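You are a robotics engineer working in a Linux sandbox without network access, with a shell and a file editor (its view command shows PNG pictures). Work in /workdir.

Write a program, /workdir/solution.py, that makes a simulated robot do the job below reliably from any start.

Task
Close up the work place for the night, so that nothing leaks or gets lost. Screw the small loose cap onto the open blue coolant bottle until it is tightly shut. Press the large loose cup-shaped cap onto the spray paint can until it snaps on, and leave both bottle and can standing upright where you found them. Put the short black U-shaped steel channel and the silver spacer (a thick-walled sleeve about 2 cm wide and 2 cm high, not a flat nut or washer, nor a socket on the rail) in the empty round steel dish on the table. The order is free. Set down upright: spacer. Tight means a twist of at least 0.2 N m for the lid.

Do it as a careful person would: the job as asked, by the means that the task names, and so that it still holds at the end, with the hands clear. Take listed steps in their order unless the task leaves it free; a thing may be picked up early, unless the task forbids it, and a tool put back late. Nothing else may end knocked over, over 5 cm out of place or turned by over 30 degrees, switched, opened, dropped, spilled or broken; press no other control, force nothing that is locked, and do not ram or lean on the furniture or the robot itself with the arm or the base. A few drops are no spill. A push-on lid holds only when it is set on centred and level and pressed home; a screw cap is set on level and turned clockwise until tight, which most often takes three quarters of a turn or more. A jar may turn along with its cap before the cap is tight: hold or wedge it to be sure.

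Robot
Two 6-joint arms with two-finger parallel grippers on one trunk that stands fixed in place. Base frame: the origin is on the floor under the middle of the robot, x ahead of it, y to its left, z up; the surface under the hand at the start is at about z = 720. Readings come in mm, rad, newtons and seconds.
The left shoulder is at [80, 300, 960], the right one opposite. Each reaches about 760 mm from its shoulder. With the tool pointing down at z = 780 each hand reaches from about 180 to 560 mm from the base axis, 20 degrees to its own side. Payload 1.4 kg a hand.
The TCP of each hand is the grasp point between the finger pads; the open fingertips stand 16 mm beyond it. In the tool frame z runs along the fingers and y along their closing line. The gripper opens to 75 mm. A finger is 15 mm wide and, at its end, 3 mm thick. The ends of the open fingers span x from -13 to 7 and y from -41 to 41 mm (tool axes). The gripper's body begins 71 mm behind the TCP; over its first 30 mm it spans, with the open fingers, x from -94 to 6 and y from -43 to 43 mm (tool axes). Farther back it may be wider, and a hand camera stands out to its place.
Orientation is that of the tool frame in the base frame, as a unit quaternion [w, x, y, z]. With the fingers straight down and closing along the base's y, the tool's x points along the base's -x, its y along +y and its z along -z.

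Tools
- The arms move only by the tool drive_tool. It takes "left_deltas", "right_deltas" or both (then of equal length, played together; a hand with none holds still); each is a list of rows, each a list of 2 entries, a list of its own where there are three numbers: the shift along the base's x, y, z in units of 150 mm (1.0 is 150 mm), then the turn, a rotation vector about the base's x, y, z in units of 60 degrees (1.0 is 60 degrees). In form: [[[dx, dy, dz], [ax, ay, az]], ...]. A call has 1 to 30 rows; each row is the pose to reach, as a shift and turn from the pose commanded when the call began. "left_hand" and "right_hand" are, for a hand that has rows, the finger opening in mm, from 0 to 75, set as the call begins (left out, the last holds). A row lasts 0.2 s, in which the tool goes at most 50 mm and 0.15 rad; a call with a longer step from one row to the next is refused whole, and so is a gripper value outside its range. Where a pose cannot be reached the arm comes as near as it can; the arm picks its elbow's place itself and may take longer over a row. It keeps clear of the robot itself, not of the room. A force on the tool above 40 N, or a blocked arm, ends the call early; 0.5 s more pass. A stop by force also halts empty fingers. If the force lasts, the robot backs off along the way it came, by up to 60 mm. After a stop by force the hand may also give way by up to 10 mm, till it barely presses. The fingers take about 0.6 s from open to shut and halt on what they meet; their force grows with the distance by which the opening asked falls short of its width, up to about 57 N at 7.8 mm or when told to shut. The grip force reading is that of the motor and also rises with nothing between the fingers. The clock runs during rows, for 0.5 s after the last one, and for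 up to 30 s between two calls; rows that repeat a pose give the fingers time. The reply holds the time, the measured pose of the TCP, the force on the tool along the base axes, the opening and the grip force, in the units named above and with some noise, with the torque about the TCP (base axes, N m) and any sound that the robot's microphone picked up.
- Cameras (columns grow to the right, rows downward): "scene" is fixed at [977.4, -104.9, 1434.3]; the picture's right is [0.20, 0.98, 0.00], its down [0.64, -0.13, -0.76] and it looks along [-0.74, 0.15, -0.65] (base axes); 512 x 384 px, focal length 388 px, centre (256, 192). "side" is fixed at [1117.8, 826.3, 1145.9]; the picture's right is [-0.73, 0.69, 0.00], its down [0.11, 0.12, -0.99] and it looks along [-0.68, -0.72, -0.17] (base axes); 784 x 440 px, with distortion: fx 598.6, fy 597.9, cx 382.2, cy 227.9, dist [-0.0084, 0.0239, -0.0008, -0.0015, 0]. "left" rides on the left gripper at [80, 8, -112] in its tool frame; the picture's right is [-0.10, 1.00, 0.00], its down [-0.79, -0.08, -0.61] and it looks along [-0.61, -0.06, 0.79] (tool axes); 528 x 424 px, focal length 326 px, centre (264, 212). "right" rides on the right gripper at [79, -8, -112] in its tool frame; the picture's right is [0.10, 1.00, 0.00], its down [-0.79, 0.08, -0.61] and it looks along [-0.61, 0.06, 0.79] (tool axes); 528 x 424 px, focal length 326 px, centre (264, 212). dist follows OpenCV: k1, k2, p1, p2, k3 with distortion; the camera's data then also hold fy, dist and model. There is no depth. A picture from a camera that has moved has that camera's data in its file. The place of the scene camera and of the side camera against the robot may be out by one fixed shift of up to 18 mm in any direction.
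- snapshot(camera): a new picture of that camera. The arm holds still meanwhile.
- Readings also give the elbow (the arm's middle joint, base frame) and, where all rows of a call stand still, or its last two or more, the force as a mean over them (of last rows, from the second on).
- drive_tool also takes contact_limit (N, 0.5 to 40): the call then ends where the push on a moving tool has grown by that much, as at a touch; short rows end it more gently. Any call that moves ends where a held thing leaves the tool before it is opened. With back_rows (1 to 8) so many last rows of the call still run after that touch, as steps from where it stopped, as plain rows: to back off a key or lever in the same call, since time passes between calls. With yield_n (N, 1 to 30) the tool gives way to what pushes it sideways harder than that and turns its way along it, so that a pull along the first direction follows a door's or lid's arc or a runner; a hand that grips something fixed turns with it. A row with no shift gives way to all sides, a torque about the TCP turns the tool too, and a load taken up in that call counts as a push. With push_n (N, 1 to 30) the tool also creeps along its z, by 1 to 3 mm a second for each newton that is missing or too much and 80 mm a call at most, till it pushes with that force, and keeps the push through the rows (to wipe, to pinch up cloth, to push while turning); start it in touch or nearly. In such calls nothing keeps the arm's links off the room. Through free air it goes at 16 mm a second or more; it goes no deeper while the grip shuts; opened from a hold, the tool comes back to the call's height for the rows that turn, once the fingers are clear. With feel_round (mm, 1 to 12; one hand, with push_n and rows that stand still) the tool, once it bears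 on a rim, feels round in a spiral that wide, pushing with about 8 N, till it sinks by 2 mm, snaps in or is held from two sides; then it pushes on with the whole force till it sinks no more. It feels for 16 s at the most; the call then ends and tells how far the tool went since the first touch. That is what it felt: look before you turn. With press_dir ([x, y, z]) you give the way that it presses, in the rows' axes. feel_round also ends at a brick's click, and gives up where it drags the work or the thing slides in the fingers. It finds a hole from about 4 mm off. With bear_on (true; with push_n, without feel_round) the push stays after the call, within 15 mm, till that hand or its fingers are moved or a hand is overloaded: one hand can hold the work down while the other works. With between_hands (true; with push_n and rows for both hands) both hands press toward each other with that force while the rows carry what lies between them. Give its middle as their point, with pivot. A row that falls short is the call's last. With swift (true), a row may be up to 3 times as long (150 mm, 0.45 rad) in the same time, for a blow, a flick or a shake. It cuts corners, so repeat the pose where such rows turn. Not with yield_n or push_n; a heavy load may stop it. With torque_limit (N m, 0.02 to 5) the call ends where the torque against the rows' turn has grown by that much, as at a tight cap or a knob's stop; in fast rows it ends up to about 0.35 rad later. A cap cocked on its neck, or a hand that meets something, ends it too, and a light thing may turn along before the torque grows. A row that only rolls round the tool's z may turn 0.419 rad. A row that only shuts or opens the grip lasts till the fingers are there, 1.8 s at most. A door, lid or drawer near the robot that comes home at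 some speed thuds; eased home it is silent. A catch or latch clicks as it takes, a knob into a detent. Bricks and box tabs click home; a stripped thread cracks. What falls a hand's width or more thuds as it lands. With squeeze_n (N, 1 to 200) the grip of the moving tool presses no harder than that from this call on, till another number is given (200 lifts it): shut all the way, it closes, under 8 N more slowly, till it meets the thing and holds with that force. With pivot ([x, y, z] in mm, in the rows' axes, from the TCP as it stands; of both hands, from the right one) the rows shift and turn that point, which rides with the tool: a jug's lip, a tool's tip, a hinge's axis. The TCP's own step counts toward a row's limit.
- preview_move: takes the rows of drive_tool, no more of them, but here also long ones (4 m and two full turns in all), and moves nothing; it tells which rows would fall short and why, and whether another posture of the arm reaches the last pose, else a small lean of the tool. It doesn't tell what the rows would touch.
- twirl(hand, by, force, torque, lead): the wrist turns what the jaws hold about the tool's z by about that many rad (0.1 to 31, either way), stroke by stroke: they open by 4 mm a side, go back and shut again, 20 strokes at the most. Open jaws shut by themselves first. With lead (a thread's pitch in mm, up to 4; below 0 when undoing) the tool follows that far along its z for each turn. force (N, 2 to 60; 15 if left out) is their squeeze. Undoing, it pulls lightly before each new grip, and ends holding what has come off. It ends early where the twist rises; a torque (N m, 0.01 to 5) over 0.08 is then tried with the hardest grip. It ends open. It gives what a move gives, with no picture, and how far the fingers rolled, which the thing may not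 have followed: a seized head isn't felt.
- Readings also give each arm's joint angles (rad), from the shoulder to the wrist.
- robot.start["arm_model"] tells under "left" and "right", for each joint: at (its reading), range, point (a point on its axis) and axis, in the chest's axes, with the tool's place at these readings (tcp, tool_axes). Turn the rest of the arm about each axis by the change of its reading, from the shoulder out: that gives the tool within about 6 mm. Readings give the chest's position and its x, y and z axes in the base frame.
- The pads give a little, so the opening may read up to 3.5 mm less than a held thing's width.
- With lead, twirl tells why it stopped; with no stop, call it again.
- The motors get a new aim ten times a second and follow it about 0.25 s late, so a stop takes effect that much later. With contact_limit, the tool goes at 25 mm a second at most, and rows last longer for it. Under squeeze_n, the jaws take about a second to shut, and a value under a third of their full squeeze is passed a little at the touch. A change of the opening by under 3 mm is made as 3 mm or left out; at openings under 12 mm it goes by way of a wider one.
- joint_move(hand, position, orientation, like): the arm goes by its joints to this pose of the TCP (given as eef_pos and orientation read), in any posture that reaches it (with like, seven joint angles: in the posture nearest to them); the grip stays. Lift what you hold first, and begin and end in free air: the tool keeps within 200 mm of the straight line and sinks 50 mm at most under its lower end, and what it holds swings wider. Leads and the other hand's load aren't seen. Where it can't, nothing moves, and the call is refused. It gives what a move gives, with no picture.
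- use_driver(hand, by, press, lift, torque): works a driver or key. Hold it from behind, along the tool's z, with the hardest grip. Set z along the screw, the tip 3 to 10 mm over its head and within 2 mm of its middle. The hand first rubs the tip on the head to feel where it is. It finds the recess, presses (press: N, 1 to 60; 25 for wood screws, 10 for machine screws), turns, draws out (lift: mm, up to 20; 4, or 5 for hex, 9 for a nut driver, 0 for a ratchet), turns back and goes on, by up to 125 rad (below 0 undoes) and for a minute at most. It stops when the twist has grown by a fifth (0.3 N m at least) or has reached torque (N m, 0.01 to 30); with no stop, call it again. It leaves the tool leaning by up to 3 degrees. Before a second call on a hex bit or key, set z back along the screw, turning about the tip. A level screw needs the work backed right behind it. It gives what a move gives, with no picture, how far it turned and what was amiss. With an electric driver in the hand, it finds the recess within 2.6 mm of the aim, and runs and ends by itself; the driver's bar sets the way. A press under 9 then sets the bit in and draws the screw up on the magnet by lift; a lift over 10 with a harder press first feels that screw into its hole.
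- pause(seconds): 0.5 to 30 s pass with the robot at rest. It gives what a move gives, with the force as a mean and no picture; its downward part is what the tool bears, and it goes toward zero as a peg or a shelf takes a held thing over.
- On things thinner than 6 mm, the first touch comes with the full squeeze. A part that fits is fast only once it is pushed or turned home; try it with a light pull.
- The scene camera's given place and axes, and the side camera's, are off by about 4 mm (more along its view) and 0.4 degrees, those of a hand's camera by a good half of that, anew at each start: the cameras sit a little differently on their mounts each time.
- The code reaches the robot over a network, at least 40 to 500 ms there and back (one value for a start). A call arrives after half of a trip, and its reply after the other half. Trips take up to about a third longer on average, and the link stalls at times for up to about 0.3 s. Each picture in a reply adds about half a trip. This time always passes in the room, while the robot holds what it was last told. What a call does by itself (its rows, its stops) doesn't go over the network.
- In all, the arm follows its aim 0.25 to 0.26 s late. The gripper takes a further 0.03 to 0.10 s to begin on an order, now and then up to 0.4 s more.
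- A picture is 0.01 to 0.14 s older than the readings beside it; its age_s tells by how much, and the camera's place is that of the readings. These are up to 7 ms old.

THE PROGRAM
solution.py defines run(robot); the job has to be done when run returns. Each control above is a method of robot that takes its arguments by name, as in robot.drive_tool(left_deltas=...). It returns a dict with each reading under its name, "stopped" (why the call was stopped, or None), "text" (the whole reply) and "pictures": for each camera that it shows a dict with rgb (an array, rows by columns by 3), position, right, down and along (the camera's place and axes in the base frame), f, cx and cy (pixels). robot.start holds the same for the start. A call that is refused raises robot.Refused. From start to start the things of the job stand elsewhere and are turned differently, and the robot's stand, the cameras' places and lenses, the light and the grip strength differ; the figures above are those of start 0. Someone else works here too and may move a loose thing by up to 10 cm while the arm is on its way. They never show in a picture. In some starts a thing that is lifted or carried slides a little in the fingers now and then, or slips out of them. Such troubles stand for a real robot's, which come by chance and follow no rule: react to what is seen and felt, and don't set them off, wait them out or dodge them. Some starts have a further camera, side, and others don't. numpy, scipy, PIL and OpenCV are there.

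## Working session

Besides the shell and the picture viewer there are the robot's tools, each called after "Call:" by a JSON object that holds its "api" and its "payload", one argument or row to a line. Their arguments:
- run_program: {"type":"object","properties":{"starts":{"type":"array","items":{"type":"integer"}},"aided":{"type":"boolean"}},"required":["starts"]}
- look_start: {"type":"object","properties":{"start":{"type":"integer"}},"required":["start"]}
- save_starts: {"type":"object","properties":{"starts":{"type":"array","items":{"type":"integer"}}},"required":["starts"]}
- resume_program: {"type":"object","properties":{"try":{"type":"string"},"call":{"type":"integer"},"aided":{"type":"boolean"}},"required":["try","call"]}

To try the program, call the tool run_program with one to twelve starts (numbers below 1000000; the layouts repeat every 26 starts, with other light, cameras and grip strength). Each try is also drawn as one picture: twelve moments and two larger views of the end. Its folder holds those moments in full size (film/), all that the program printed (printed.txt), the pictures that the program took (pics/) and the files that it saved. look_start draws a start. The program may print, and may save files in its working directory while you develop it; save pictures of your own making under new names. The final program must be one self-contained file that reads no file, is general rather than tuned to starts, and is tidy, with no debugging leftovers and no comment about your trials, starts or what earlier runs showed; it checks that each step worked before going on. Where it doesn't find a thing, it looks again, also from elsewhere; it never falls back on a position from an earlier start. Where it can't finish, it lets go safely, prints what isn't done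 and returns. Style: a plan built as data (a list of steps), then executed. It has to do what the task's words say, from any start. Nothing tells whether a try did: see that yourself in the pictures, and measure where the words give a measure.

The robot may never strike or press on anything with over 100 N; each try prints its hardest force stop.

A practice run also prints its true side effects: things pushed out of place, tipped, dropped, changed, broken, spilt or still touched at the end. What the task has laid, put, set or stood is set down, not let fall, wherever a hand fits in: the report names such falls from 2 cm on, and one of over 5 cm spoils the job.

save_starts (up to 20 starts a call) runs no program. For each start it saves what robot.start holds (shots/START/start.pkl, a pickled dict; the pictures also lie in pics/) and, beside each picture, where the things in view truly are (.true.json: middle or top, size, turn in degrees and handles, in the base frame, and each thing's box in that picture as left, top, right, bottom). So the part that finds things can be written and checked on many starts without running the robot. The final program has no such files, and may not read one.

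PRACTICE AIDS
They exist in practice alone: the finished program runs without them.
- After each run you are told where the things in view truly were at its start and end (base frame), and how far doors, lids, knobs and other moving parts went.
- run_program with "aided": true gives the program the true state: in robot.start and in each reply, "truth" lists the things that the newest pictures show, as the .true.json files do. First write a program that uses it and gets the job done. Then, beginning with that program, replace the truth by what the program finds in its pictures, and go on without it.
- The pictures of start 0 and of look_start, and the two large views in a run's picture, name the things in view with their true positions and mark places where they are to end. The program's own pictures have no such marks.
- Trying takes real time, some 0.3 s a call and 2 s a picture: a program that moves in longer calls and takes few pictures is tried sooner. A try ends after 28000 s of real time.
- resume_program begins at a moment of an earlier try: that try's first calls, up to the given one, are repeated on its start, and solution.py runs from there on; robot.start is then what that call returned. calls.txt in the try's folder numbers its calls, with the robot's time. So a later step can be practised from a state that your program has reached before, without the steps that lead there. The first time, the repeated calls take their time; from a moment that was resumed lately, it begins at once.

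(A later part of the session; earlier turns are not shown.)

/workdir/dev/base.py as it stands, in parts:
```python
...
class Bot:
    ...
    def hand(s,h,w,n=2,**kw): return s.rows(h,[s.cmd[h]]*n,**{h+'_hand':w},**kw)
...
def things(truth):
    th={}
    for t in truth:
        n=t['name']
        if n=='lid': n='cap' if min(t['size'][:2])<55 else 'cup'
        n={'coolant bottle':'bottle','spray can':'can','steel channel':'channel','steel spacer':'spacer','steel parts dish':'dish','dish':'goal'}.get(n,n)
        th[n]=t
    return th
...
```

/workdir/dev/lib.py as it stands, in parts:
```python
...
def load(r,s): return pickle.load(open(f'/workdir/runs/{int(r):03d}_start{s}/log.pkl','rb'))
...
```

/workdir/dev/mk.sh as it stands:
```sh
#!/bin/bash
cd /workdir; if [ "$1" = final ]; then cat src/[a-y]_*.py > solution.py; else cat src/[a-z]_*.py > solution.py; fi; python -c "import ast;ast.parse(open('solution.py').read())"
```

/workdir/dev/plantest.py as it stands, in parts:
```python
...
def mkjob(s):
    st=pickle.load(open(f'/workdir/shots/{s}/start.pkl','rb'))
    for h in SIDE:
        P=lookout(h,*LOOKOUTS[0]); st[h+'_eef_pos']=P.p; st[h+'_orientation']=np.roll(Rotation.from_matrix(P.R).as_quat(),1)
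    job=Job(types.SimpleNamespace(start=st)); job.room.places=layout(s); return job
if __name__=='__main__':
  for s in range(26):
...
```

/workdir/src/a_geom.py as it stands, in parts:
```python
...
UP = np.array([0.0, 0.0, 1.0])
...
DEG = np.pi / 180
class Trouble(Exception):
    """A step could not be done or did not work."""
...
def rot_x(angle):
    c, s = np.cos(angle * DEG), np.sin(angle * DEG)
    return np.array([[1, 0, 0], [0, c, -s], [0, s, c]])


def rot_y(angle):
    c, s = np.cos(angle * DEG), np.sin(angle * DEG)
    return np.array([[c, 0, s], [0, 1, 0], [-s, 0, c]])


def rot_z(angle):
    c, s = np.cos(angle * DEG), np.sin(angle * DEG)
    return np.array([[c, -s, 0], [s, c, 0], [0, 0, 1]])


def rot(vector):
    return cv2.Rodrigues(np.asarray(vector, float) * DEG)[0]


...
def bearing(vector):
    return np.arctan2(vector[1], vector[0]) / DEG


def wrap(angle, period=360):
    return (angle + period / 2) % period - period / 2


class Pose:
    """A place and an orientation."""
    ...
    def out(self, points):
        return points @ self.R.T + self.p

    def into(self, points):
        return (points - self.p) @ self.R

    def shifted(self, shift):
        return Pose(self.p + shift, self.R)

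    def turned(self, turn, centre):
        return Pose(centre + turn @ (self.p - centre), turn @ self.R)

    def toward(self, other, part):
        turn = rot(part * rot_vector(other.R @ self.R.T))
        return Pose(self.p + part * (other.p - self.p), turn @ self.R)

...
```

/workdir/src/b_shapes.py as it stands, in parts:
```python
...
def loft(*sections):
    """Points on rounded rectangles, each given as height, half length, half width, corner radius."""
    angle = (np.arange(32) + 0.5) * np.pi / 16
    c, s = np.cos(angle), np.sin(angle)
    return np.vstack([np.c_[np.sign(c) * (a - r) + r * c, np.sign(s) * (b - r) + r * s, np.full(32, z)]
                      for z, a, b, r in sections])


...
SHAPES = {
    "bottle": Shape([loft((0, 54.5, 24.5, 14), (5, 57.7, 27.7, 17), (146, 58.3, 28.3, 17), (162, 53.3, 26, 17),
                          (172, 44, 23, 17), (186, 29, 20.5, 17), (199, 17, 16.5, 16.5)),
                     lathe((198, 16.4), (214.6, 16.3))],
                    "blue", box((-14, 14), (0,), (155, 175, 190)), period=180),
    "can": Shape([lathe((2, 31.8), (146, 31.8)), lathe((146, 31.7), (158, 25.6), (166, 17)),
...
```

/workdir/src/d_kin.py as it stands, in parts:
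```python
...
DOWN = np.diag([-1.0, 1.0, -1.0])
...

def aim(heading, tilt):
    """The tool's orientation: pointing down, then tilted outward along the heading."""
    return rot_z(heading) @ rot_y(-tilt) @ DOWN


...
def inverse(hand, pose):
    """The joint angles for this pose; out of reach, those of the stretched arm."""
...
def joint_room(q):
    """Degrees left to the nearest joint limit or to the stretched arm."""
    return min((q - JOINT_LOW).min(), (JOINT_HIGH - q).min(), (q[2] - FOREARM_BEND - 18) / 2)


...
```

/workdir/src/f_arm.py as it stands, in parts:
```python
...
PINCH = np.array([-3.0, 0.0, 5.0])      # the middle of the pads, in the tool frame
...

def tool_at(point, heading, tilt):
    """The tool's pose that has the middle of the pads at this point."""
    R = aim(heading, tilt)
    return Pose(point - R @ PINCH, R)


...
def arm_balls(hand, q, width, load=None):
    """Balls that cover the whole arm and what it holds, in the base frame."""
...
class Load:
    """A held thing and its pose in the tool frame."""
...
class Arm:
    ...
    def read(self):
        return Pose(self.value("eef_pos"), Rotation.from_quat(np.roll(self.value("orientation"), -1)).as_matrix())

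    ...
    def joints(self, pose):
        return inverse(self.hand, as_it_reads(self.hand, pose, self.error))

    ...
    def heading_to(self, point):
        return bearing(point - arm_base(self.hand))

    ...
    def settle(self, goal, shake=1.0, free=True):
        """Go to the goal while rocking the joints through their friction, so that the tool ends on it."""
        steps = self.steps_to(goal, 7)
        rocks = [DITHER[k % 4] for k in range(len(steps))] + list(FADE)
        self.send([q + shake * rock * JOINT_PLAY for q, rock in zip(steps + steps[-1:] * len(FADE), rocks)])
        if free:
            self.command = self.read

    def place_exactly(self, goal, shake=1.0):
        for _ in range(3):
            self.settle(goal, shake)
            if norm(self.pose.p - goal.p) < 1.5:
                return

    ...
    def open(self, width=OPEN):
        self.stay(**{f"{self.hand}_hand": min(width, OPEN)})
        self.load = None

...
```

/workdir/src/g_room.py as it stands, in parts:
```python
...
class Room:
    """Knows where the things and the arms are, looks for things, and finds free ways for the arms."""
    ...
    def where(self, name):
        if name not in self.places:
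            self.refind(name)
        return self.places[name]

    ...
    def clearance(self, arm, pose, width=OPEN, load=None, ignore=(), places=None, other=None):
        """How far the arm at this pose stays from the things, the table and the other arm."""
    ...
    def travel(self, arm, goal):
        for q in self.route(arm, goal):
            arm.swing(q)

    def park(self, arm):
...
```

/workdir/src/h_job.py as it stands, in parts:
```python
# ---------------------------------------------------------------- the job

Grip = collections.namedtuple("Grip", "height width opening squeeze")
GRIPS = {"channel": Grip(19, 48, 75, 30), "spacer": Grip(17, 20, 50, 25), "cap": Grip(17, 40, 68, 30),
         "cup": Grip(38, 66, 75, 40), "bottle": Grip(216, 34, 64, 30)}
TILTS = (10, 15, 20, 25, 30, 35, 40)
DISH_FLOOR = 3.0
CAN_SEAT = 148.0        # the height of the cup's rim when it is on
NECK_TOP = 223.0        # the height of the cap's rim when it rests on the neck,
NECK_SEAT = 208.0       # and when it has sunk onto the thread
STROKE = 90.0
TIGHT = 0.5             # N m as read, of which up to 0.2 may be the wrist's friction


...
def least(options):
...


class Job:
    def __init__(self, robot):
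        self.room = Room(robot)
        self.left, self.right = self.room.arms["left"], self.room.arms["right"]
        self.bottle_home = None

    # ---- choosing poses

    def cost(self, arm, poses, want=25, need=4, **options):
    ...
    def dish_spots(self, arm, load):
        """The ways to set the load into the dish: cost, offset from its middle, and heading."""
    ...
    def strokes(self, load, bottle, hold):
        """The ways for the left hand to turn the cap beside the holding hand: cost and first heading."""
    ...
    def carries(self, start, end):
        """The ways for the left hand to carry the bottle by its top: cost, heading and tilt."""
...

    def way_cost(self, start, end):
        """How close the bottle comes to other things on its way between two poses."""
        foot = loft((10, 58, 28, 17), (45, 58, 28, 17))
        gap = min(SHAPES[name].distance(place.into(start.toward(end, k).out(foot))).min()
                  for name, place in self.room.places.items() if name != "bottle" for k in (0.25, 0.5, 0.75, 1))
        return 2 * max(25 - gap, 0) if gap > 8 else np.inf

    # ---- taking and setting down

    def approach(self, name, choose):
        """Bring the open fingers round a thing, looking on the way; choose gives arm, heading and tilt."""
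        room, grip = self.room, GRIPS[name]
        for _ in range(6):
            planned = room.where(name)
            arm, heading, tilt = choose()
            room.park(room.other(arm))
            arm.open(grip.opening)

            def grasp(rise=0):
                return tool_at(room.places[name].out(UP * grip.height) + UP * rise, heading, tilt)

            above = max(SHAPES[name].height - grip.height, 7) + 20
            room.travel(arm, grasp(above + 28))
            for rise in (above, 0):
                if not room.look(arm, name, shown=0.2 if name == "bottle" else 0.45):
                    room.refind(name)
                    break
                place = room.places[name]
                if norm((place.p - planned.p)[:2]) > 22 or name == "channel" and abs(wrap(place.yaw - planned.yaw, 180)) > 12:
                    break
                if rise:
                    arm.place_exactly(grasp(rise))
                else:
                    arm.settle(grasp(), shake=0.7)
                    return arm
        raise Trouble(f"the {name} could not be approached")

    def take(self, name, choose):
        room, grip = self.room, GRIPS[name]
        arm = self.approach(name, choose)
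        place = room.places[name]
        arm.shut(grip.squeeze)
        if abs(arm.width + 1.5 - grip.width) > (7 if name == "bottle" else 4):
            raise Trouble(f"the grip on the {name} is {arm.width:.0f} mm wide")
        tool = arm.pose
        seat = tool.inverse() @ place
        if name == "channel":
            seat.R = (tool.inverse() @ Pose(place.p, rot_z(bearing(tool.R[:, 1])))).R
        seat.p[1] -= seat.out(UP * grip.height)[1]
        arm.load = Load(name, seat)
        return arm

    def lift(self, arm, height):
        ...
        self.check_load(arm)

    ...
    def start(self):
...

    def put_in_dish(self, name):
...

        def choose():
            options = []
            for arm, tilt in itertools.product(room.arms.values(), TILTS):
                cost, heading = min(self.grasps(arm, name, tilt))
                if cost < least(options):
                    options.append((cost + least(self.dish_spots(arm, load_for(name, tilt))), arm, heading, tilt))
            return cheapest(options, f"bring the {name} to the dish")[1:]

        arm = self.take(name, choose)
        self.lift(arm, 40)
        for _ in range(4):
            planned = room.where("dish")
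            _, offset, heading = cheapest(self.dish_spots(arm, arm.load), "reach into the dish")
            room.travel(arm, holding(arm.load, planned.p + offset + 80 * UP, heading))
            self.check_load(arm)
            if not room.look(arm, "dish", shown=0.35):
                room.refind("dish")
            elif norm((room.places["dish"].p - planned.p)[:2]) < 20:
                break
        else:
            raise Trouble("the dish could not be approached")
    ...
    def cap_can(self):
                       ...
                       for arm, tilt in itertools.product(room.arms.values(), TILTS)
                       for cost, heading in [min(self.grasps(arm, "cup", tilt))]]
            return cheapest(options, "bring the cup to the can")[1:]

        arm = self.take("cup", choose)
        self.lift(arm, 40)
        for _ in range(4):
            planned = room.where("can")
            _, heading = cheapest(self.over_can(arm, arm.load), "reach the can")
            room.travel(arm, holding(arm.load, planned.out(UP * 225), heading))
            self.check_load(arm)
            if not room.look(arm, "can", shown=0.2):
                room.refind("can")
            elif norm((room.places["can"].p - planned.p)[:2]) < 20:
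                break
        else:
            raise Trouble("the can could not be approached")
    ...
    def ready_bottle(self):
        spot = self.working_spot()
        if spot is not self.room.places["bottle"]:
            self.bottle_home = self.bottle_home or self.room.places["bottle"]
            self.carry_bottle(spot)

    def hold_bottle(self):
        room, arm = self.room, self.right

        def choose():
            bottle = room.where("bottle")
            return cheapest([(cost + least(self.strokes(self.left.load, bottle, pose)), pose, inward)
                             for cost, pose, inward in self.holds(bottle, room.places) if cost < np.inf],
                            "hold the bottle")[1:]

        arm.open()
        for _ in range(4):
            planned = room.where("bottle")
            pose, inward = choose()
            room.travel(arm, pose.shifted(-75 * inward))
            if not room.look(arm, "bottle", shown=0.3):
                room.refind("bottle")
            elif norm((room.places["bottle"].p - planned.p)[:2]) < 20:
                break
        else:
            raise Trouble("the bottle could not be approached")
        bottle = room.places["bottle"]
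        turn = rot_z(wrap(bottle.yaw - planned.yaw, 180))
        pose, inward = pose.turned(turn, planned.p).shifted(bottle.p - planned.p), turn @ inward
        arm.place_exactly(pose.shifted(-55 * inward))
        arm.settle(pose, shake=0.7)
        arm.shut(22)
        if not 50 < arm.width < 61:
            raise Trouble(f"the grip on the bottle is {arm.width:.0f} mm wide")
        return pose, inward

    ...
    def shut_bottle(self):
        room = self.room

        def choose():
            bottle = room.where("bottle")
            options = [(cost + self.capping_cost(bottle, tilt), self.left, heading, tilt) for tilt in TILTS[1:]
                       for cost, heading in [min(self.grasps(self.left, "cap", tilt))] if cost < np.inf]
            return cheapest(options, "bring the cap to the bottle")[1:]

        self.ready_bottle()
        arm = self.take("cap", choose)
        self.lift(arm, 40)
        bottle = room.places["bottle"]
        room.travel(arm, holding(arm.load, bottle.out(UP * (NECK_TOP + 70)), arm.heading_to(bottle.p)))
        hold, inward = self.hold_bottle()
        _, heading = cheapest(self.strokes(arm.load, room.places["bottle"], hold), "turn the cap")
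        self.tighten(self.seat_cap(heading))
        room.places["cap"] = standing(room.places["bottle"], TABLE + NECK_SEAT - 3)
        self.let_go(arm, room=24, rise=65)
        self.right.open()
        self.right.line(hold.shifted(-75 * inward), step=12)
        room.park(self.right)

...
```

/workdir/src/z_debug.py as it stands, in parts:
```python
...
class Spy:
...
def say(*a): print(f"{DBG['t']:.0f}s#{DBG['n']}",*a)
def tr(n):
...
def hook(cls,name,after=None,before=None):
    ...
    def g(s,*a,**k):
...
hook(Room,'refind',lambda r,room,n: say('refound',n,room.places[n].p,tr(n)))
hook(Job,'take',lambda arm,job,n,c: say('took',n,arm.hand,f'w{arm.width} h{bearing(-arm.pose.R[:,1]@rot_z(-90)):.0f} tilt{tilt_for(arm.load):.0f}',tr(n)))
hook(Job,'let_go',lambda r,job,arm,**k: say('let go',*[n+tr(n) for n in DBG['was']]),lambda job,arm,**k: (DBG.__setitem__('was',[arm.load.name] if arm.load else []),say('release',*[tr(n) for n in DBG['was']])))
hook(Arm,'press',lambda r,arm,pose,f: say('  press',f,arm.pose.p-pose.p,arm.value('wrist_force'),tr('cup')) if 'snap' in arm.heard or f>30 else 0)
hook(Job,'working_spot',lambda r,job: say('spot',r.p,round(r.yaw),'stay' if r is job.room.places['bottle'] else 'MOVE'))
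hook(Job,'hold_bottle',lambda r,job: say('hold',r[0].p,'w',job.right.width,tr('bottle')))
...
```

```bash
cd /workdir; python - <<'EOF'
s=open('src/d_kin.py').read()
s=s.replace('''def aim(heading, tilt):
    """The tool's orientation: pointing down, then tilted outward along the heading."""
    return rot_z(heading) @ rot_y(-tilt) @ DOWN''','''def aim(heading, tilt, lean=0):
    """The tool's orientation: pointing down, then tilted outward along the heading and leant to its side."""
    return rot_z(heading) @ rot_x(lean) @ rot_y(-tilt) @ DOWN''')
open('src/d_kin.py','w').write(s)
s=open('src/f_arm.py').read()
s=s.replace("def tool_at(point, heading, tilt):","def tool_at(point, heading, tilt, lean=0):").replace("    R = aim(heading, tilt)\n    return Pose(point - R @ PINCH","    R = aim(heading, tilt, lean)\n    return Pose(point - R @ PINCH")
open('src/f_arm.py','w').write(s)
s=open('src/h_job.py').read()
i=s.index('class Job:'); j=s.index('    # ---- taking and setting down')
head='''# ---------------------------------------------------------------- choosing poses

Grip = collections.namedtuple("Grip", "height width openings leans squeeze")
GRIPS = {"channel": Grip(19, 48, (72, 62), (0, -11, 11, -19, 19), 30),
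         "spacer": Grip(17, 20, (50, 36), (0, -11, 11, -19, 19), 25),
         "cap": Grip(17, 40, (68, 56), (0,), 30),
         "cup": Grip(38, 66, (75,), (0,), 40),
         "bottle": Grip(216, 34, (64,), (0,), 30)}
Grasp = collections.namedtuple("Grasp", "arm heading tilt lean opening")
TILTS = (10, 15, 20, 25, 30, 35, 40)
DISH_FLOOR = 3.0
CAN_SEAT = 148.0        # the height of the cup's rim when it is on
NECK_TOP = 223.0        # the height of the cap's rim when it rests on the neck,
NECK_SEAT = 208.0       # and when it has sunk onto the thread
STROKE = 90.0


def tilt_for(load):
    """The tool's tilt at which the load is upright."""
    return np.arctan2(-load.pose.R[0, 2], -load.pose.R[2, 2]) / DEG


def holding(load, foot, heading):
    """The tool's pose that has the load upright with its foot at this point."""
    R = aim(heading, tilt_for(load))
    return Pose(foot - R @ load.pose.p, R)


def load_for(name, tilt):
    """How a thing sits in the fingers when it is taken squarely at this tilt."""
    return Load(name, tool_at(UP * GRIPS[name].height, 0, tilt).inverse() @ Pose(np.zeros(3), rot_z(90)))


def grasp_pose(name, place, grasp):
    height = GRIPS[name].height + grasp.opening / 2 * abs(np.sin(grasp.lean * DEG)) * 0.8
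    return tool_at(place.out(UP * height), grasp.heading, grasp.tilt, grasp.lean)


def cheapest(options, cost):
    """Of the options, each an effort and a choice, the one with the least effort plus cost, with that sum."""
    best = np.inf, None
    for effort, choice in sorted(options, key=lambda option: option[0]):
        if effort >= best[0]:
            break
        best = min(best, (effort + cost(choice), choice), key=lambda option: option[0])
    return best


def needed(option, what):
    if option[0] == np.inf:
        raise Trouble(f"there is no way to {what}")
    return option[1]


class Planner:
    """Chooses poses that are within reach and clear of things. Each method gives a cost and its choice."""

    def __init__(self, room):
        self.room = room
        self.left, self.right = room.arms["left"], room.arms["right"]

    def cost(self, arm, poses, want=25, need=4, **options):
        """How awkward these poses are for the arm: infinite if one is out of reach or too close to something."""
        room = min(joint_room(arm.joints(pose)) for pose in poses)
        if room < 1:
            return np.inf
        gap = min(self.room.clearance(arm, pose, **options) for pose in poses)
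        return 2 * max(8 - room, 0) + 1.5 * max(want - gap, 0) if gap > need else np.inf

    def grasp(self, name, arms, onward, places=None):
        """How to take a thing from above; onward is the cost of going on with it, by arm and tilt."""
        place, grip, onward = (places or self.room.places)[name], GRIPS[name], functools.cache(onward)
        options = []
        for arm, tilt, lean, opening in itertools.product(arms, TILTS, grip.leans, grip.openings):
            radial = arm.heading_to(place.p)
            if name == "channel":
                turns = [(wrap(place.yaw + square + skew - radial), abs(skew)) for square in (90, -90)
                         for skew in ((-14, 0, 14) if opening > 70 else (0,))]
            else:
                turns = [(turn, 0) for turn in range(-105, 106, 15)]
            effort = abs(tilt - 20) / 2 + 1.7 * abs(lean) + 0.7 * (grip.openings[0] - opening)
            options += [(effort + abs(turn) / 8 + skew, Grasp(arm, radial + turn, tilt, lean, opening))
                        for turn, skew in turns]

        def cost(grasp):
            pose = grasp_pose(name, place, grasp)
            here = self.cost(grasp.arm, [pose, pose.shifted(55 * UP)], width=grasp.opening,
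                             ignore=(name, "table"), places=places)
            return here if here == np.inf else here + onward(grasp.arm, grasp.tilt)

        return cheapest(options, cost)

    def dish_spot(self, arm, load):
        """Where to set the load into the dish: the offset from its middle, and the heading."""
        dish = self.room.where("dish")
        radial = arm.heading_to(dish.p)
        options = [(abs(turn) / 15 + (1 + np.cos(direction * DEG)) * (load.name == "spacer"),
                    (rot_z(radial + direction) @ [distance, 0, 0] + UP * DISH_FLOOR, radial + turn))
                   for direction in range(0, 360, 45) for distance in (17, 27) for turn in (0, -25, 25, -55, 55)]

        def cost(choice):
            pose = holding(load, dish.p + choice[0], choice[1])
            return self.cost(arm, [pose, pose.shifted(60 * UP)], want=14, need=1, load=load,
                             width=GRIPS[load.name].width + 12, ignore=("table", "inside"))

        return cheapest(options, cost)

    def over_can(self, arm, load):
        """The heading at which to hold the cup on the can."""
        can = self.room.where("can")

        def cost(heading):
            pose = holding(load, can.out(UP * CAN_SEAT), heading)
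            return self.cost(arm, [pose, pose.shifted(70 * UP)], ignore=("can", "cup"))

        return cheapest([(abs(turn) / 5, arm.heading_to(can.p) + turn) for turn in range(-60, 61, 20)], cost)

    def hold(self, bottle, load):
        """How the right hand holds the bottle by its narrow side while the left turns the cap: pose and way in."""
        places = dict(self.room.places, bottle=bottle)
        heading = self.right.heading_to(bottle.p)
        heading += wrap(bottle.yaw - heading, 180)
        inward = rot_z(heading) @ [1, 0, 0]
        options = [(abs(tilt - 70) / 4, (tool_at(bottle.p + UP * height - 30 * inward, heading, tilt), inward))
                   for tilt, height in ((70, 110), (80, 125), (60, 95), (88, 135), (50, 80))]

        def cost(choice):
            here = self.cost(self.right, [choice[0], choice[0].shifted(-75 * inward)], need=10,
                             ignore=("bottle", "cap"), places=places)
            return here if here == np.inf else here + self.stroke(bottle, load, choice[0])[0]

        return cheapest(options, cost)

    def stroke(self, bottle, load, hold):
        """The heading at which the left hand begins each turn of the cap."""
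        other = arm_balls("right", inverse("right", hold), 57)

        def cost(heading):
            poses = [holding(load, bottle.out(UP * NECK_SEAT), heading - k * STROKE) for k in (0, 0.5, 1)]
            return self.cost(self.left, poses + [poses[0].shifted(60 * UP)], want=15, need=-5, width=56,
                             ignore=("bottle", "cap"), other=other)

        radial = self.left.heading_to(bottle.p)
        return cheapest([(abs(turn - STROKE / 2) / 8, radial + turn) for turn in range(-15, 76, 15)], cost)

    def cap_grasp(self, bottle):
        return self.grasp("cap", [self.left], lambda arm, tilt: self.hold(bottle, load_for("cap", tilt))[0],
                          dict(self.room.places, bottle=bottle))

    def carry(self, start, end):
        """How the left hand takes the bottle by its top to bring it from one pose to another."""
        turn = wrap(end.yaw - start.yaw)
        heading = self.left.heading_to((start.p + end.p) / 2) - turn / 2
        options = [(abs(tilt - 20) / 2 + abs(lead) / 8, Grasp(self.left, heading + lead, tilt, 0, GRIPS["bottle"].openings[0]))
                   for tilt in (15, 20, 25, 35) for lead in (-30, 0, 30)]

        def cost(grasp):
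            poses = [grasp_pose("bottle", start.toward(end, k), grasp._replace(heading=grasp.heading + k * turn))
                     for k in (0, 0.5, 1)]
            return self.cost(self.left, poses + [poses[0].shifted(55 * UP)], ignore=("bottle", "cap"))

        return cheapest(options, cost)

    def working_spot(self):
        """Where the bottle should stand to be capped: where it is, if both arms can work there."""
        bottle, _ = self.room.where("bottle"), self.room.where("cap")
        safe_x = min(bottle.p[0], min(pose.p[0] for pose in self.room.places.values()) + 40)
        options = [(0, bottle)]
        for dx, dy, skew in itertools.product((0, -40, -80, 40), (0, -35, -70, -110, -160), (0, -20, 20)):
            point = bottle.p + [dx, dy, 0]
            turn = wrap(self.right.heading_to(point) + skew - bottle.yaw, 180)
            if point[0] >= safe_x:
                options.append((35 + np.hypot(dx, dy) / 6 + abs(turn) / 8 + abs(skew) / 4,
                                Pose(point, rot_z(bottle.yaw + turn))))

        def cost(spot):
            moving = 0 if spot is bottle else self.way_cost(bottle, spot) + self.carry(bottle, spot)[0]
            if moving == np.inf or min(self.hold(spot, load_for("cap", tilt))[0] for tilt in (20, 35)) == np.inf:
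                return np.inf
            return moving + self.cap_grasp(spot)[0]

        return cheapest(options, cost)

    def way_cost(self, start, end):
        """The cost of the bottle's passing close to other things between two poses."""
        foot = loft((10, 58, 28, 17), (45, 58, 28, 17))
        gap = min(SHAPES[name].distance(place.into(start.toward(end, k).out(foot))).min()
                  for name, place in self.room.places.items() if name != "bottle" for k in (0.25, 0.5, 0.75, 1))
        return 2 * max(25 - gap, 0) if gap > 8 else np.inf


'''
open('src/h_plan.py','w').write(head)
s='''# ---------------------------------------------------------------- the job

TIGHT = 0.5             # N m as read, of which up to 0.2 may be the wrist's friction


class Job:
    def __init__(self, robot):
        self.room = Room(robot)
        self.plan = Planner(self.room)
        self.left, self.right = self.room.arms["left"], self.room.arms["right"]
        self.bottle_home = None

'''+s[j:]
def rep(a,b):
    global s
    assert a in s,a
    s=s.replace(a,b)
rep('''            arm, heading, tilt = choose()
            room.park(room.other(arm))
            arm.open(grip.opening)

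            def grasp(rise=0):
                return tool_at(room.places[name].out(UP * grip.height) + UP * rise, heading, tilt)

            above = max(SHAPES[name].height - grip.height, 7) + 20
            room.travel(arm, grasp(above + 28))
''','''            grasp = needed(choose(), f"take the {name} and go on with it")
            arm = grasp.arm
            room.park(room.other(arm))
            arm.open(grasp.opening)
            above = max(SHAPES[name].height - grip.height, 7) + 20
            room.travel(arm, grasp_pose(name, planned, grasp).shifted((above + 28) * UP))
''')
rep('''                    arm.place_exactly(grasp(rise))
                else:
                    arm.settle(grasp(), shake=0.7)
                    return arm''','''                    arm.place_exactly(grasp_pose(name, place, grasp).shifted(rise * UP))
                else:
                    arm.settle(grasp_pose(name, place, grasp), shake=0.7)
                    return grasp''')
rep("choose gives arm, heading and tilt","choose plans the grasp")
rep('''        arm = self.approach(name, choose)
        place = room.places[name]''','''        grasp = self.approach(name, choose)
        arm, place = grasp.arm, room.places[name]''')
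rep("        tool = arm.pose\n","        tool = arm.pose.turned(rot(rot_z(grasp.heading) @ [-grasp.lean, 0, 0]), arm.pose.out(PINCH))\n")
i=s.index("        def choose():\n            options = []"); j=s.index("        self.lift(arm, 40)",i)
s=s[:i].rstrip()+'''
        arm = self.take(name, lambda: self.plan.grasp(
            name, room.arms.values(), lambda arm, tilt: self.plan.dish_spot(arm, load_for(name, tilt))[0]))
'''+s[j:]
rep('_, offset, heading = cheapest(self.dish_spots(arm, arm.load), "reach into the dish")','offset, heading = needed(self.plan.dish_spot(arm, arm.load), "reach into the dish")')
i=s.index("        def choose():\n            options = [(cost + least(self.over_can"); j=s.index("        self.lift(arm, 40)",i)
s=s[:i].rstrip()+'''
        arm = self.take("cup", lambda: self.plan.grasp(
            "cup", room.arms.values(), lambda arm, tilt: self.plan.over_can(arm, load_for("cup", tilt))[0]))
'''+s[j:]
rep('_, heading = cheapest(self.over_can(arm, arm.load), "reach the can")','heading = needed(self.plan.over_can(arm, arm.load), "reach the can")')
rep('''
        def choose():
            return (self.left,) + cheapest(self.carries(room.where("bottle"), end), "carry the bottle")[1:]

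        arm = self.take("bottle", choose)''','''        arm = self.take("bottle", lambda: self.plan.carry(room.where("bottle"), end))''')
rep("        spot = self.working_spot()",'        spot = needed(self.plan.working_spot(), "hold the bottle and turn its cap")')
i=s.index("        def choose():\n            bottle = room.where(\"bottle\")\n            return cheapest"); j=s.index("        arm.open()",i)
s=s[:i].rstrip()+'\n'+s[j:]
rep("pose, inward = choose()",'pose, inward = needed(self.plan.hold(planned, self.left.load), "hold the bottle")')
i=s.index("        def choose():\n            bottle"); j=s.index("        self.ready_bottle()",i)
s=s[:i].rstrip()+'\n'+s[j:]
rep('self.take("cap", choose)','self.take("cap", lambda: self.plan.cap_grasp(room.where("bottle")))')
rep('_, heading = cheapest(self.strokes(arm.load, room.places["bottle"], hold), "turn the cap")','heading = needed(self.plan.stroke(room.places["bottle"], arm.load, hold), "turn the cap")')
open('src/i_job.py','w').write(s)
import os; os.remove('src/h_job.py')
s=open('src/z_debug.py').read()
rep("hook(Job,'working_spot',lambda r,job: say('spot',r.p,round(r.yaw),'stay' if r is job.room.places['bottle'] else 'MOVE'))","hook(Planner,'working_spot',lambda r,job: r[1] and say('spot',r[1].p,round(r[1].yaw),'stay' if r[1] is job.room.places['bottle'] else 'MOVE'))")
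rep("""hook(Job,'take',lambda arm,job,n,c: say('took',n,arm.hand,f'w{arm.width} h{bearing(-arm.pose.R[:,1]@rot_z(-90)):.0f} tilt{tilt_for(arm.load):.0f}',tr(n)))""","""hook(Job,'approach',lambda g,job,n,c: say('at',n,g.arm.hand,f'h{g.heading:.0f} t{g.tilt} l{g.lean} o{g.opening}',g.arm.pose.p-grasp_pose(n,job.room.places[n],g).p,tr(n)))""")
open('src/z_debug.py','w').write(s)
s=open('dev/plantest.py').read()
s=s[:s.index("if __name__")]+'''def G(o): g=o[1]; return f'{g.arm.hand[0]} h{g.heading:.0f} t{g.tilt} l{g.lean} o{g.opening} c{o[0]:.0f}|' if g else 'NONE|'
def plan(job):
    room=job.room; P=job.plan; out=[]
    for n in ('channel','spacer'):
        o=P.grasp(n,room.arms.values(),lambda a,t:P.dish_spot(a,load_for(n,t))[0]); out+=[n[:2],G(o)]
        if o[1]: l=load_for(n,o[1].tilt); d=P.dish_spot(o[1].arm,l)[1]; room.places[n]=holding(l,room.places['dish'].p+d[0],d[1])@l.pose
    out+=['cup',G(P.grasp('cup',room.arms.values(),lambda a,t:P.over_can(a,load_for('cup',t))[0]))]
    room.places['cup']=room.places['can'].shifted(UP*148)
    c,sp=P.working_spot(); B=room.places['bottle']
    if sp: out+=['bot',(sp.p-B.p)[:2].astype(int),round(wrap(sp.yaw-B.yaw)),'cap',G(P.cap_grasp(sp))]
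    else: out+=['bot NONE']
    return out
if __name__=='__main__':
  for s in range(26):
    t0=time.time(); print(s,*plan(mkjob(s)),f't{time.time()-t0:.0f}')
'''
open('dev/plantest.py','w').write(s)
EOF
dev/mk.sh; python dev/plantest.py | sed 's/ l0//g'
```

```text
0 ch r h23 t20 l-11 o72 c53| sp r h45 t30 o50 c15| cup r h40 t20 o75 c4| bot [0 0] 0 cap l h-57 t20 o68 c46| t5
1 ch l h-2 t20 o72 c11| sp l h-52 t25 o50 c9| cup r h70 t10 o75 c21| bot [0 0] 0 cap l h-72 t20 o68 c21| t2
2 ch l h-0 t20 o72 c7| sp l h42 t20 o50 c27| cup r h-14 t15 o75 c7| bot [0 0] 0 cap l h39 t20 o68 c14| t2
3 ch l h-86 t35 o72 c30| sp l h-28 t35 o50 c32| cup r h54 t20 o75 c6| bot [0 0] 0 cap l h-56 t20 o68 c11| t2
4 ch l h-33 t25 o72 c8| sp r h61 t40 o50 c47| cup r h40 t10 o75 c22| bot [0 0] 0 cap l h18 t15 o68 c37| t3
5 ch r h-4 t25 o72 c23| sp r h45 t30 o50 c19| cup r h-21 t15 o75 c34| bot [0 0] 0 cap l h4 t20 o68 c10| t2
6 ch r h110 t30 o72 c30| sp r h19 t35 o50 c45| cup r h-27 t25 o75 c11| bot [0 0] -56 cap l h-30 t30 o68 c16| t4
7 ch l h-36 t40 o72 c51| sp l h-40 t30 o50 c16| cup r h9 t15 o75 c18| bot [0 0] -85 cap l h-56 t20 o68 c12| t4
8 ch l h-41 t35 o72 c17| sp l h-30 t40 o50 c49| cup r h39 t20 o75 c4| bot [0 0] 66 cap l h-56 t20 o68 c12| t6
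9 ch l h-94 t35 o72 c31| sp r h33 t35 o50 c29| cup r h78 t40 o75 c26| bot [0 0] 54 cap l h-1 t20 o68 c10| t4
10 ch r h23 t20 o72 c5| sp r h50 t30 o50 c15| cup r h46 t20 o75 c4| bot [-40   0] -18 cap l h9 t20 o68 c10| t5
11 ch r h-74 t25 o72 c22| sp r h40 t30 o50 c16| cup r h78 t20 o75 c9| bot [0 0] 0 cap l h29 t25 o68 c12| t2
12 ch l h-61 t20 o72 c4| sp l h-75 t35 o50 c37| cup r h10 t20 o75 c0| bot [0 0] -41 cap l h3 t15 o68 c17| t9
13 ch l h-7 t10 o72 c39| sp l h-11 t30 o50 c17| cup r h16 t20 o75 c0| bot [-40   0] -50 cap l h-66 t20 o68 c26| t9
14 ch r h-1 t20 o72 c6| sp r h43 t35 o50 c26| cup r h48 t20 o75 c6| bot [0 0] 0 cap l h-1 t20 o68 c34| t1
15 ch r h7 t25 o72 c5| sp r h-25 t30 o50 c23| cup r h-12 t15 o75 c17| bot [0 0] 0 cap l h-76 t30 o68 c18| t2
16 ch r h-4 t30 o72 c12| sp r h46 t35 o50 c23| cup r h48 t10 o75 c23| bot [0 0] 0 cap l h-61 t25 o68 c23| t2
17 ch r h-27 t25 o72 c13| sp r h42 t35 o50 c28| cup r h69 t15 o75 c13| bot [0 0] 0 cap l h34 t20 o68 c19| t2
18 ch l h-41 t25 o72 c7| sp r h52 t30 o50 c17| cup r h-20 t20 o75 c4| bot [0 0] -41 cap l h18 t15 o68 c29| t7
19 ch r h46 t25 o72 c12| sp r h47 t20 o50 c9| cup r h18 t20 o75 c2| bot [0 0] 0 cap l h29 t25 o68 c29| t2
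20 ch r h59 t20 o72 c5| sp r h-4 t35 o50 c40| cup r h-20 t10 o75 c35| bot [0 0] 0 cap l h-27 t15 o68 c42| t3
21 ch r h-4 t30 o72 c37| sp l h-46 t25 o50 c15| cup r h-6 t15 o75 c10| bot [0 0] -51 cap l h19 t20 o68 c16| t5
22 ch l h-16 t30 o72 c32| sp r h64 t35 o50 c39| cup r h39 t20 o75 c4| bot [0 0] 0 cap l h19 t20 o68 c8| t2
23 ch r h-34 t30 o72 c16| sp r h5 t35 o50 c33| cup r h-42 t20 o75 c6| bot [0 0] 0 cap l h-1 t20 o68 c28| t2
24 ch r h59 t35 o72 c33| sp NONE| cup r h-22 t25 o75 c15| bot [0 0] -49 cap l h5 t30 o68 c15| t5
25 ch r h8 t35 o62 c37| sp l h-44 t35 o50 c36| cup r h-21 t20 o75 c4| bot [0 0] 0 cap l h-56 t20 o68 c10| t2
```

```bash
cd /workdir; ls -la src dev; wc -l src/*.py; cat dev/mk.sh dev/o.sh; cat src/a_geom.py src/b_shapes.py
```

```text
dev:
total 18152
drwxr-xr-x 3 agent agent     4096 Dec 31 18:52 .
drwxr-xr-x 9 agent agent     4096 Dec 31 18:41 ..
drwxr-xr-x 2 agent agent     4096 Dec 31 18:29 __pycache__
-rw-r--r-- 1 agent agent     4841 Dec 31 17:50 ba0.py
-rw-r--r-- 1 agent agent     2650 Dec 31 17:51 ba1.py
-rw-r--r-- 1 agent agent     5160 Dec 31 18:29 base.py
-rw-r--r-- 1 agent agent     4034 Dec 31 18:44 cal.py
-rw-r--r-- 1 agent agent      717 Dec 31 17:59 idp.py
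-rw-r--r-- 1 agent agent     1238 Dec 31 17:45 kin.py
-rw-r--r-- 1 agent agent      452 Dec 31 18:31 kq.py
-rw-r--r-- 1 agent agent      835 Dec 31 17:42 lay.py
-rw-r--r-- 1 agent agent     1532 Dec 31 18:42 lib.py
-rwxr-xr-x 1 agent agent      189 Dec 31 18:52 mk.sh
-rw-r--r-- 1 agent agent      650 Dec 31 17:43 mont.py
-rwxr-xr-x 1 agent agent      140 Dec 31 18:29 o.sh
-rw-r--r-- 1 agent agent     1765 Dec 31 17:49 ov.py
-rw-r--r-- 1 agent agent     1672 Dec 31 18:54 plantest.py
-rw-r--r-- 1 agent agent      824 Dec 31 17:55 plot.py
-rw-r--r-- 1 agent agent 18496244 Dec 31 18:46 true16.pkl
-rw-r--r-- 1 agent agent      526 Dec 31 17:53 vl.py
-rw-r--r-- 1 agent agent      445 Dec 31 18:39 vm.py

src:
total 92
drwxr-xr-x 2 agent agent  4096 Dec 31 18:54 .
drwxr-xr-x 9 agent agent  4096 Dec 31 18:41 ..
-rw-r--r-- 1 agent agent  2380 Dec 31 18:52 a_geom.py
-rw-r--r-- 1 agent agent  5525 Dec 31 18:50 b_shapes.py
-rw-r--r-- 1 agent agent 10069 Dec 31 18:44 c_vision.py
-rw-r--r-- 1 agent agent  2945 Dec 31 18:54 d_kin.py
-rw-r--r-- 1 agent agent  3231 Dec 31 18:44 e_calib.py
-rw-r--r-- 1 agent agent  6646 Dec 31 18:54 f_arm.py
-rw-r--r-- 1 agent agent 12078 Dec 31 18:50 g_room.py
-rw-r--r-- 1 agent agent  9478 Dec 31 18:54 h_plan.py
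-rw-r--r-- 1 agent agent 11713 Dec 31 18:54 i_job.py
-rw-r--r-- 1 agent agent  4402 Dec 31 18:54 z_debug.py
   99 src/a_geom.py
  113 src/b_shapes.py
  173 src/c_vision.py
   70 src/d_kin.py
   56 src/e_calib.py
  156 src/f_arm.py
  251 src/g_room.py
  191 src/h_plan.py
  267 src/i_job.py
   74 src/z_debug.py
 1450 total
#!/bin/bash
cd /workdir; if [ "$1" = final ]; then cat src/[a-y]_*.py > solution.py; else cat src/[a-z]_*.py > solution.py; fi; python -c "import ast;ast.parse(open('solution.py').read())"
#!/bin/bash
d=$(ls -d /workdir/runs/* | tail -1); echo $d; sed -e 's/\.0\b//g; s/  */ /g; s/[][(),'"'"']//g' $d/out.txt | cut -c1-${1:-220}
"""Close up the work place: fill the dish, cap the spray can, screw the coolant bottle shut.

Lengths are in mm, angles in degrees unless a name or a comment says otherwise.
"""
import collections
import functools
import heapq
import itertools

import cv2
import numpy as np
from scipy.optimize import least_squares
from scipy.spatial import ConvexHull
from scipy.spatial.transform import Rotation

TABLE = 720.0
UP = np.array([0.0, 0.0, 1.0])
SIDE = {"left": 1, "right": -1}
DEG = np.pi / 180


class Trouble(Exception):
    """A step could not be done or did not work."""


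# ---------------------------------------------------------------- geometry

def rot_x(angle):
    c, s = np.cos(angle * DEG), np.sin(angle * DEG)
    return np.array([[1, 0, 0], [0, c, -s], [0, s, c]])


def rot_y(angle):
    c, s = np.cos(angle * DEG), np.sin(angle * DEG)
    return np.array([[c, 0, s], [0, 1, 0], [-s, 0, c]])


def rot_z(angle):
    c, s = np.cos(angle * DEG), np.sin(angle * DEG)
    return np.array([[c, -s, 0], [s, c, 0], [0, 0, 1]])


def rot(vector):
    return cv2.Rodrigues(np.asarray(vector, float) * DEG)[0]


def rot_vector(matrix):
    return Rotation.from_matrix(matrix).as_rotvec() / DEG


def norm(vector):
    return np.linalg.norm(vector, axis=-1)


def bearing(vector):
    return np.arctan2(vector[1], vector[0]) / DEG


def wrap(angle, period=360):
    return (angle + period / 2) % period - period / 2


class Pose:
    """A place and an orientation."""

    def __init__(self, p, R=np.eye(3)):
        self.p, self.R = np.array(p, float), R

    def __matmul__(self, other):
        return Pose(self.out(other.p), self.R @ other.R)

    def inverse(self):
        return Pose(-self.p @ self.R, self.R.T)

    def out(self, points):
        return points @ self.R.T + self.p

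    def into(self, points):
        return (points - self.p) @ self.R

    def shifted(self, shift):
        return Pose(self.p + shift, self.R)

    def turned(self, turn, centre):
        return Pose(centre + turn @ (self.p - centre), turn @ self.R)

    def toward(self, other, part):
        turn = rot(part * rot_vector(other.R @ self.R.T))
        return Pose(self.p + part * (other.p - self.p), turn @ self.R)

    @property
    def yaw(self):
        return bearing(self.R[:, 0])

    @property
    def lean(self):
        return np.arccos(np.clip(self.R[2, 2], -1, 1)) / DEG


# ---------------------------------------------------------------- shapes

def box(xs, ys, zs):
    return np.array(list(itertools.product(xs, ys, zs)), float)


def loft(*sections):
    """Points on rounded rectangles, each given as height, half length, half width, corner radius."""
    angle = (np.arange(32) + 0.5) * np.pi / 16
    c, s = np.cos(angle), np.sin(angle)
    return np.vstack([np.c_[np.sign(c) * (a - r) + r * c, np.sign(s) * (b - r) + r * s, np.full(32, z)]
                      for z, a, b, r in sections])


def lathe(*profile):
    return loft(*[(z, r, r, r) for z, r in profile])


class Solid:
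    """A convex body with its faces and edges."""

    def __init__(self, points):
        hull = ConvexHull(points)
        self.points = points[hull.vertices]
        self.planes = np.unique(hull.equations.round(4), axis=0)
        ends, faces = [], []
        for i, neighbours in enumerate(hull.neighbors):
            for k, j in enumerate(neighbours):
                pair = hull.equations[[i, j], :3]
                if j > i and pair[0] @ pair[1] < 0.99999:
                    ends.append(points[np.delete(hull.simplices[i], k)])
                    faces.append(pair)
        self.ends, self.faces = np.array(ends), np.array(faces)
        self.sharp = (self.faces[:, 0] * self.faces[:, 1]).sum(1) < 0.5

    def edges(self, eye):
        """The edges that show from the eye, and which of them are on the silhouette."""
        front = (self.faces * (eye - self.ends[:, :1])).sum(2) > 0
        rim = front[:, 0] != front[:, 1]
        shown = rim | (self.sharp & front[:, 0])
        return self.ends[shown], rim[shown]

    def hides(self, points, eye):
        depth = points @ self.planes[:, :3].T + self.planes[:, 3] + 0.2
        rate = (eye - points) @ self.planes[:, :3].T + 1e-9
        cut = -depth / rate
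        return np.where(rate < 0, cut, 0).max(1).clip(0) < np.where(rate > 0, cut, 1).min(1)


class Shape:
    """A thing made of convex bodies; its origin is the middle of its foot."""

    def __init__(self, bodies, colour, spots, share=0.7, period=0, inner=0.5):
        self.solids = [Solid(points) for points in bodies]
        self.points = np.vstack([solid.points for solid in self.solids])
        self.height = self.points[:, 2].max()
        self.radius = norm(self.points[:, :2]).max()
        self.colour, self.spots, self.share = colour, spots, share    # so many of the spots have this colour
        self.period = period    # the turn after which it looks the same; 0 if it is round
        self.inner = inner      # the weight of edges within the silhouette

    def distance(self, points):
        return np.min([(points @ solid.planes[:, :3].T + solid.planes[:, 3]).max(1) for solid in self.solids], axis=0)

    def outline(self, eye, count):
        """Evenly spread points on the visible edges, with their directions and weights."""
        parts = [solid.edges(eye) for solid in self.solids]
        ends, rim = (np.concatenate(column) for column in zip(*parts))
        owner = np.repeat(np.arange(len(parts)), [len(part[1]) for part in parts])
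        along, ray = ends[:, 1] - ends[:, 0], ends[:, 0] - eye
        length = norm(np.cross(along, ray)) / norm(ray) ** 2 * (rim | (self.inner > 0))
        total = np.cumsum(length)
        at = (np.arange(count) + 0.5) / count * total[-1]
        i = np.searchsorted(total, at)
        points = ends[i, 1] - along[i] * ((total[i] - at) / length[i])[:, None]
        keep = np.ones(count, bool)
        for k, solid in enumerate(self.solids if len(parts) > 1 else []):
            keep &= (owner[i] == k) | ~solid.hides(points, eye)
        i = i[keep]
        return points[keep], along[i] / norm(along[i])[:, None], np.where(rim[i], 1.0, self.inner)


SHAPES = {
    "bottle": Shape([loft((0, 54.5, 24.5, 14), (5, 57.7, 27.7, 17), (146, 58.3, 28.3, 17), (162, 53.3, 26, 17),
                          (172, 44, 23, 17), (186, 29, 20.5, 17), (199, 17, 16.5, 16.5)),
                     lathe((198, 16.4), (214.6, 16.3))],
                    "blue", box((-14, 14), (0,), (155, 175, 190)), period=180),
    "can": Shape([lathe((2, 31.8), (146, 31.8)), lathe((146, 31.7), (158, 25.6), (166, 17)),
                  lathe((164, 16), (169.5, 16)), lathe((168, 7.2), (178.5, 7))],
                 "blue", lathe((139, 32))[::2], share=0.3),
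    "dish": Shape([lathe((0, 55.5), (42, 74.4))], "grey", lathe((20, 45))[::4], inner=1.0),
    "cap": Shape([lathe((0, 19.3), (20, 19.3), (21.5, 17.8))], "red", box((-8, 8), (-8, 8), (6, 16)), inner=0),
    "cup": Shape([lathe((0, 32.4), (46, 30.5), (50, 29.6), (51.5, 27.5))],
                 "plain", box((-14, 14), (-14, 14), (14, 38))),
    "channel": Shape([box((-24, -22), (-17, 17), (0, 26)), box((22, 24), (-17, 17), (0, 26)),
                      box((-23, 23), (-17, 17), (0, 2))],
                     "dark", box((-23, 23), (-9, 9), (8, 18)), share=0.5, period=180),
    "spacer": Shape([lathe((0, 9.9), (20, 9.9)), lathe((20, 3.3), (20.1, 3.3))],
                    "grey", box((-4, 4), (-4, 4), (6, 14)), inner=1.0),
}


def fingers(width):
    """The tips and the roots of both fingers, as convex bodies in the tool frame."""
    waist = box((-25, 6), (0, 9.5), (-9,))
    tip = np.vstack([box((0, 6.3), (0, 4.3), (16,)), waist])
    root = np.vstack([waist, box((-78, 6), (0, 30), (-58, -72))])
    return [(body + [0, width / 2, 0]) * [1, side, 1] for body in (tip, root) for side in (1, -1)]


GRIPPER_BODY = box((-94, 6), (-55, 55), (-66, -101))
```

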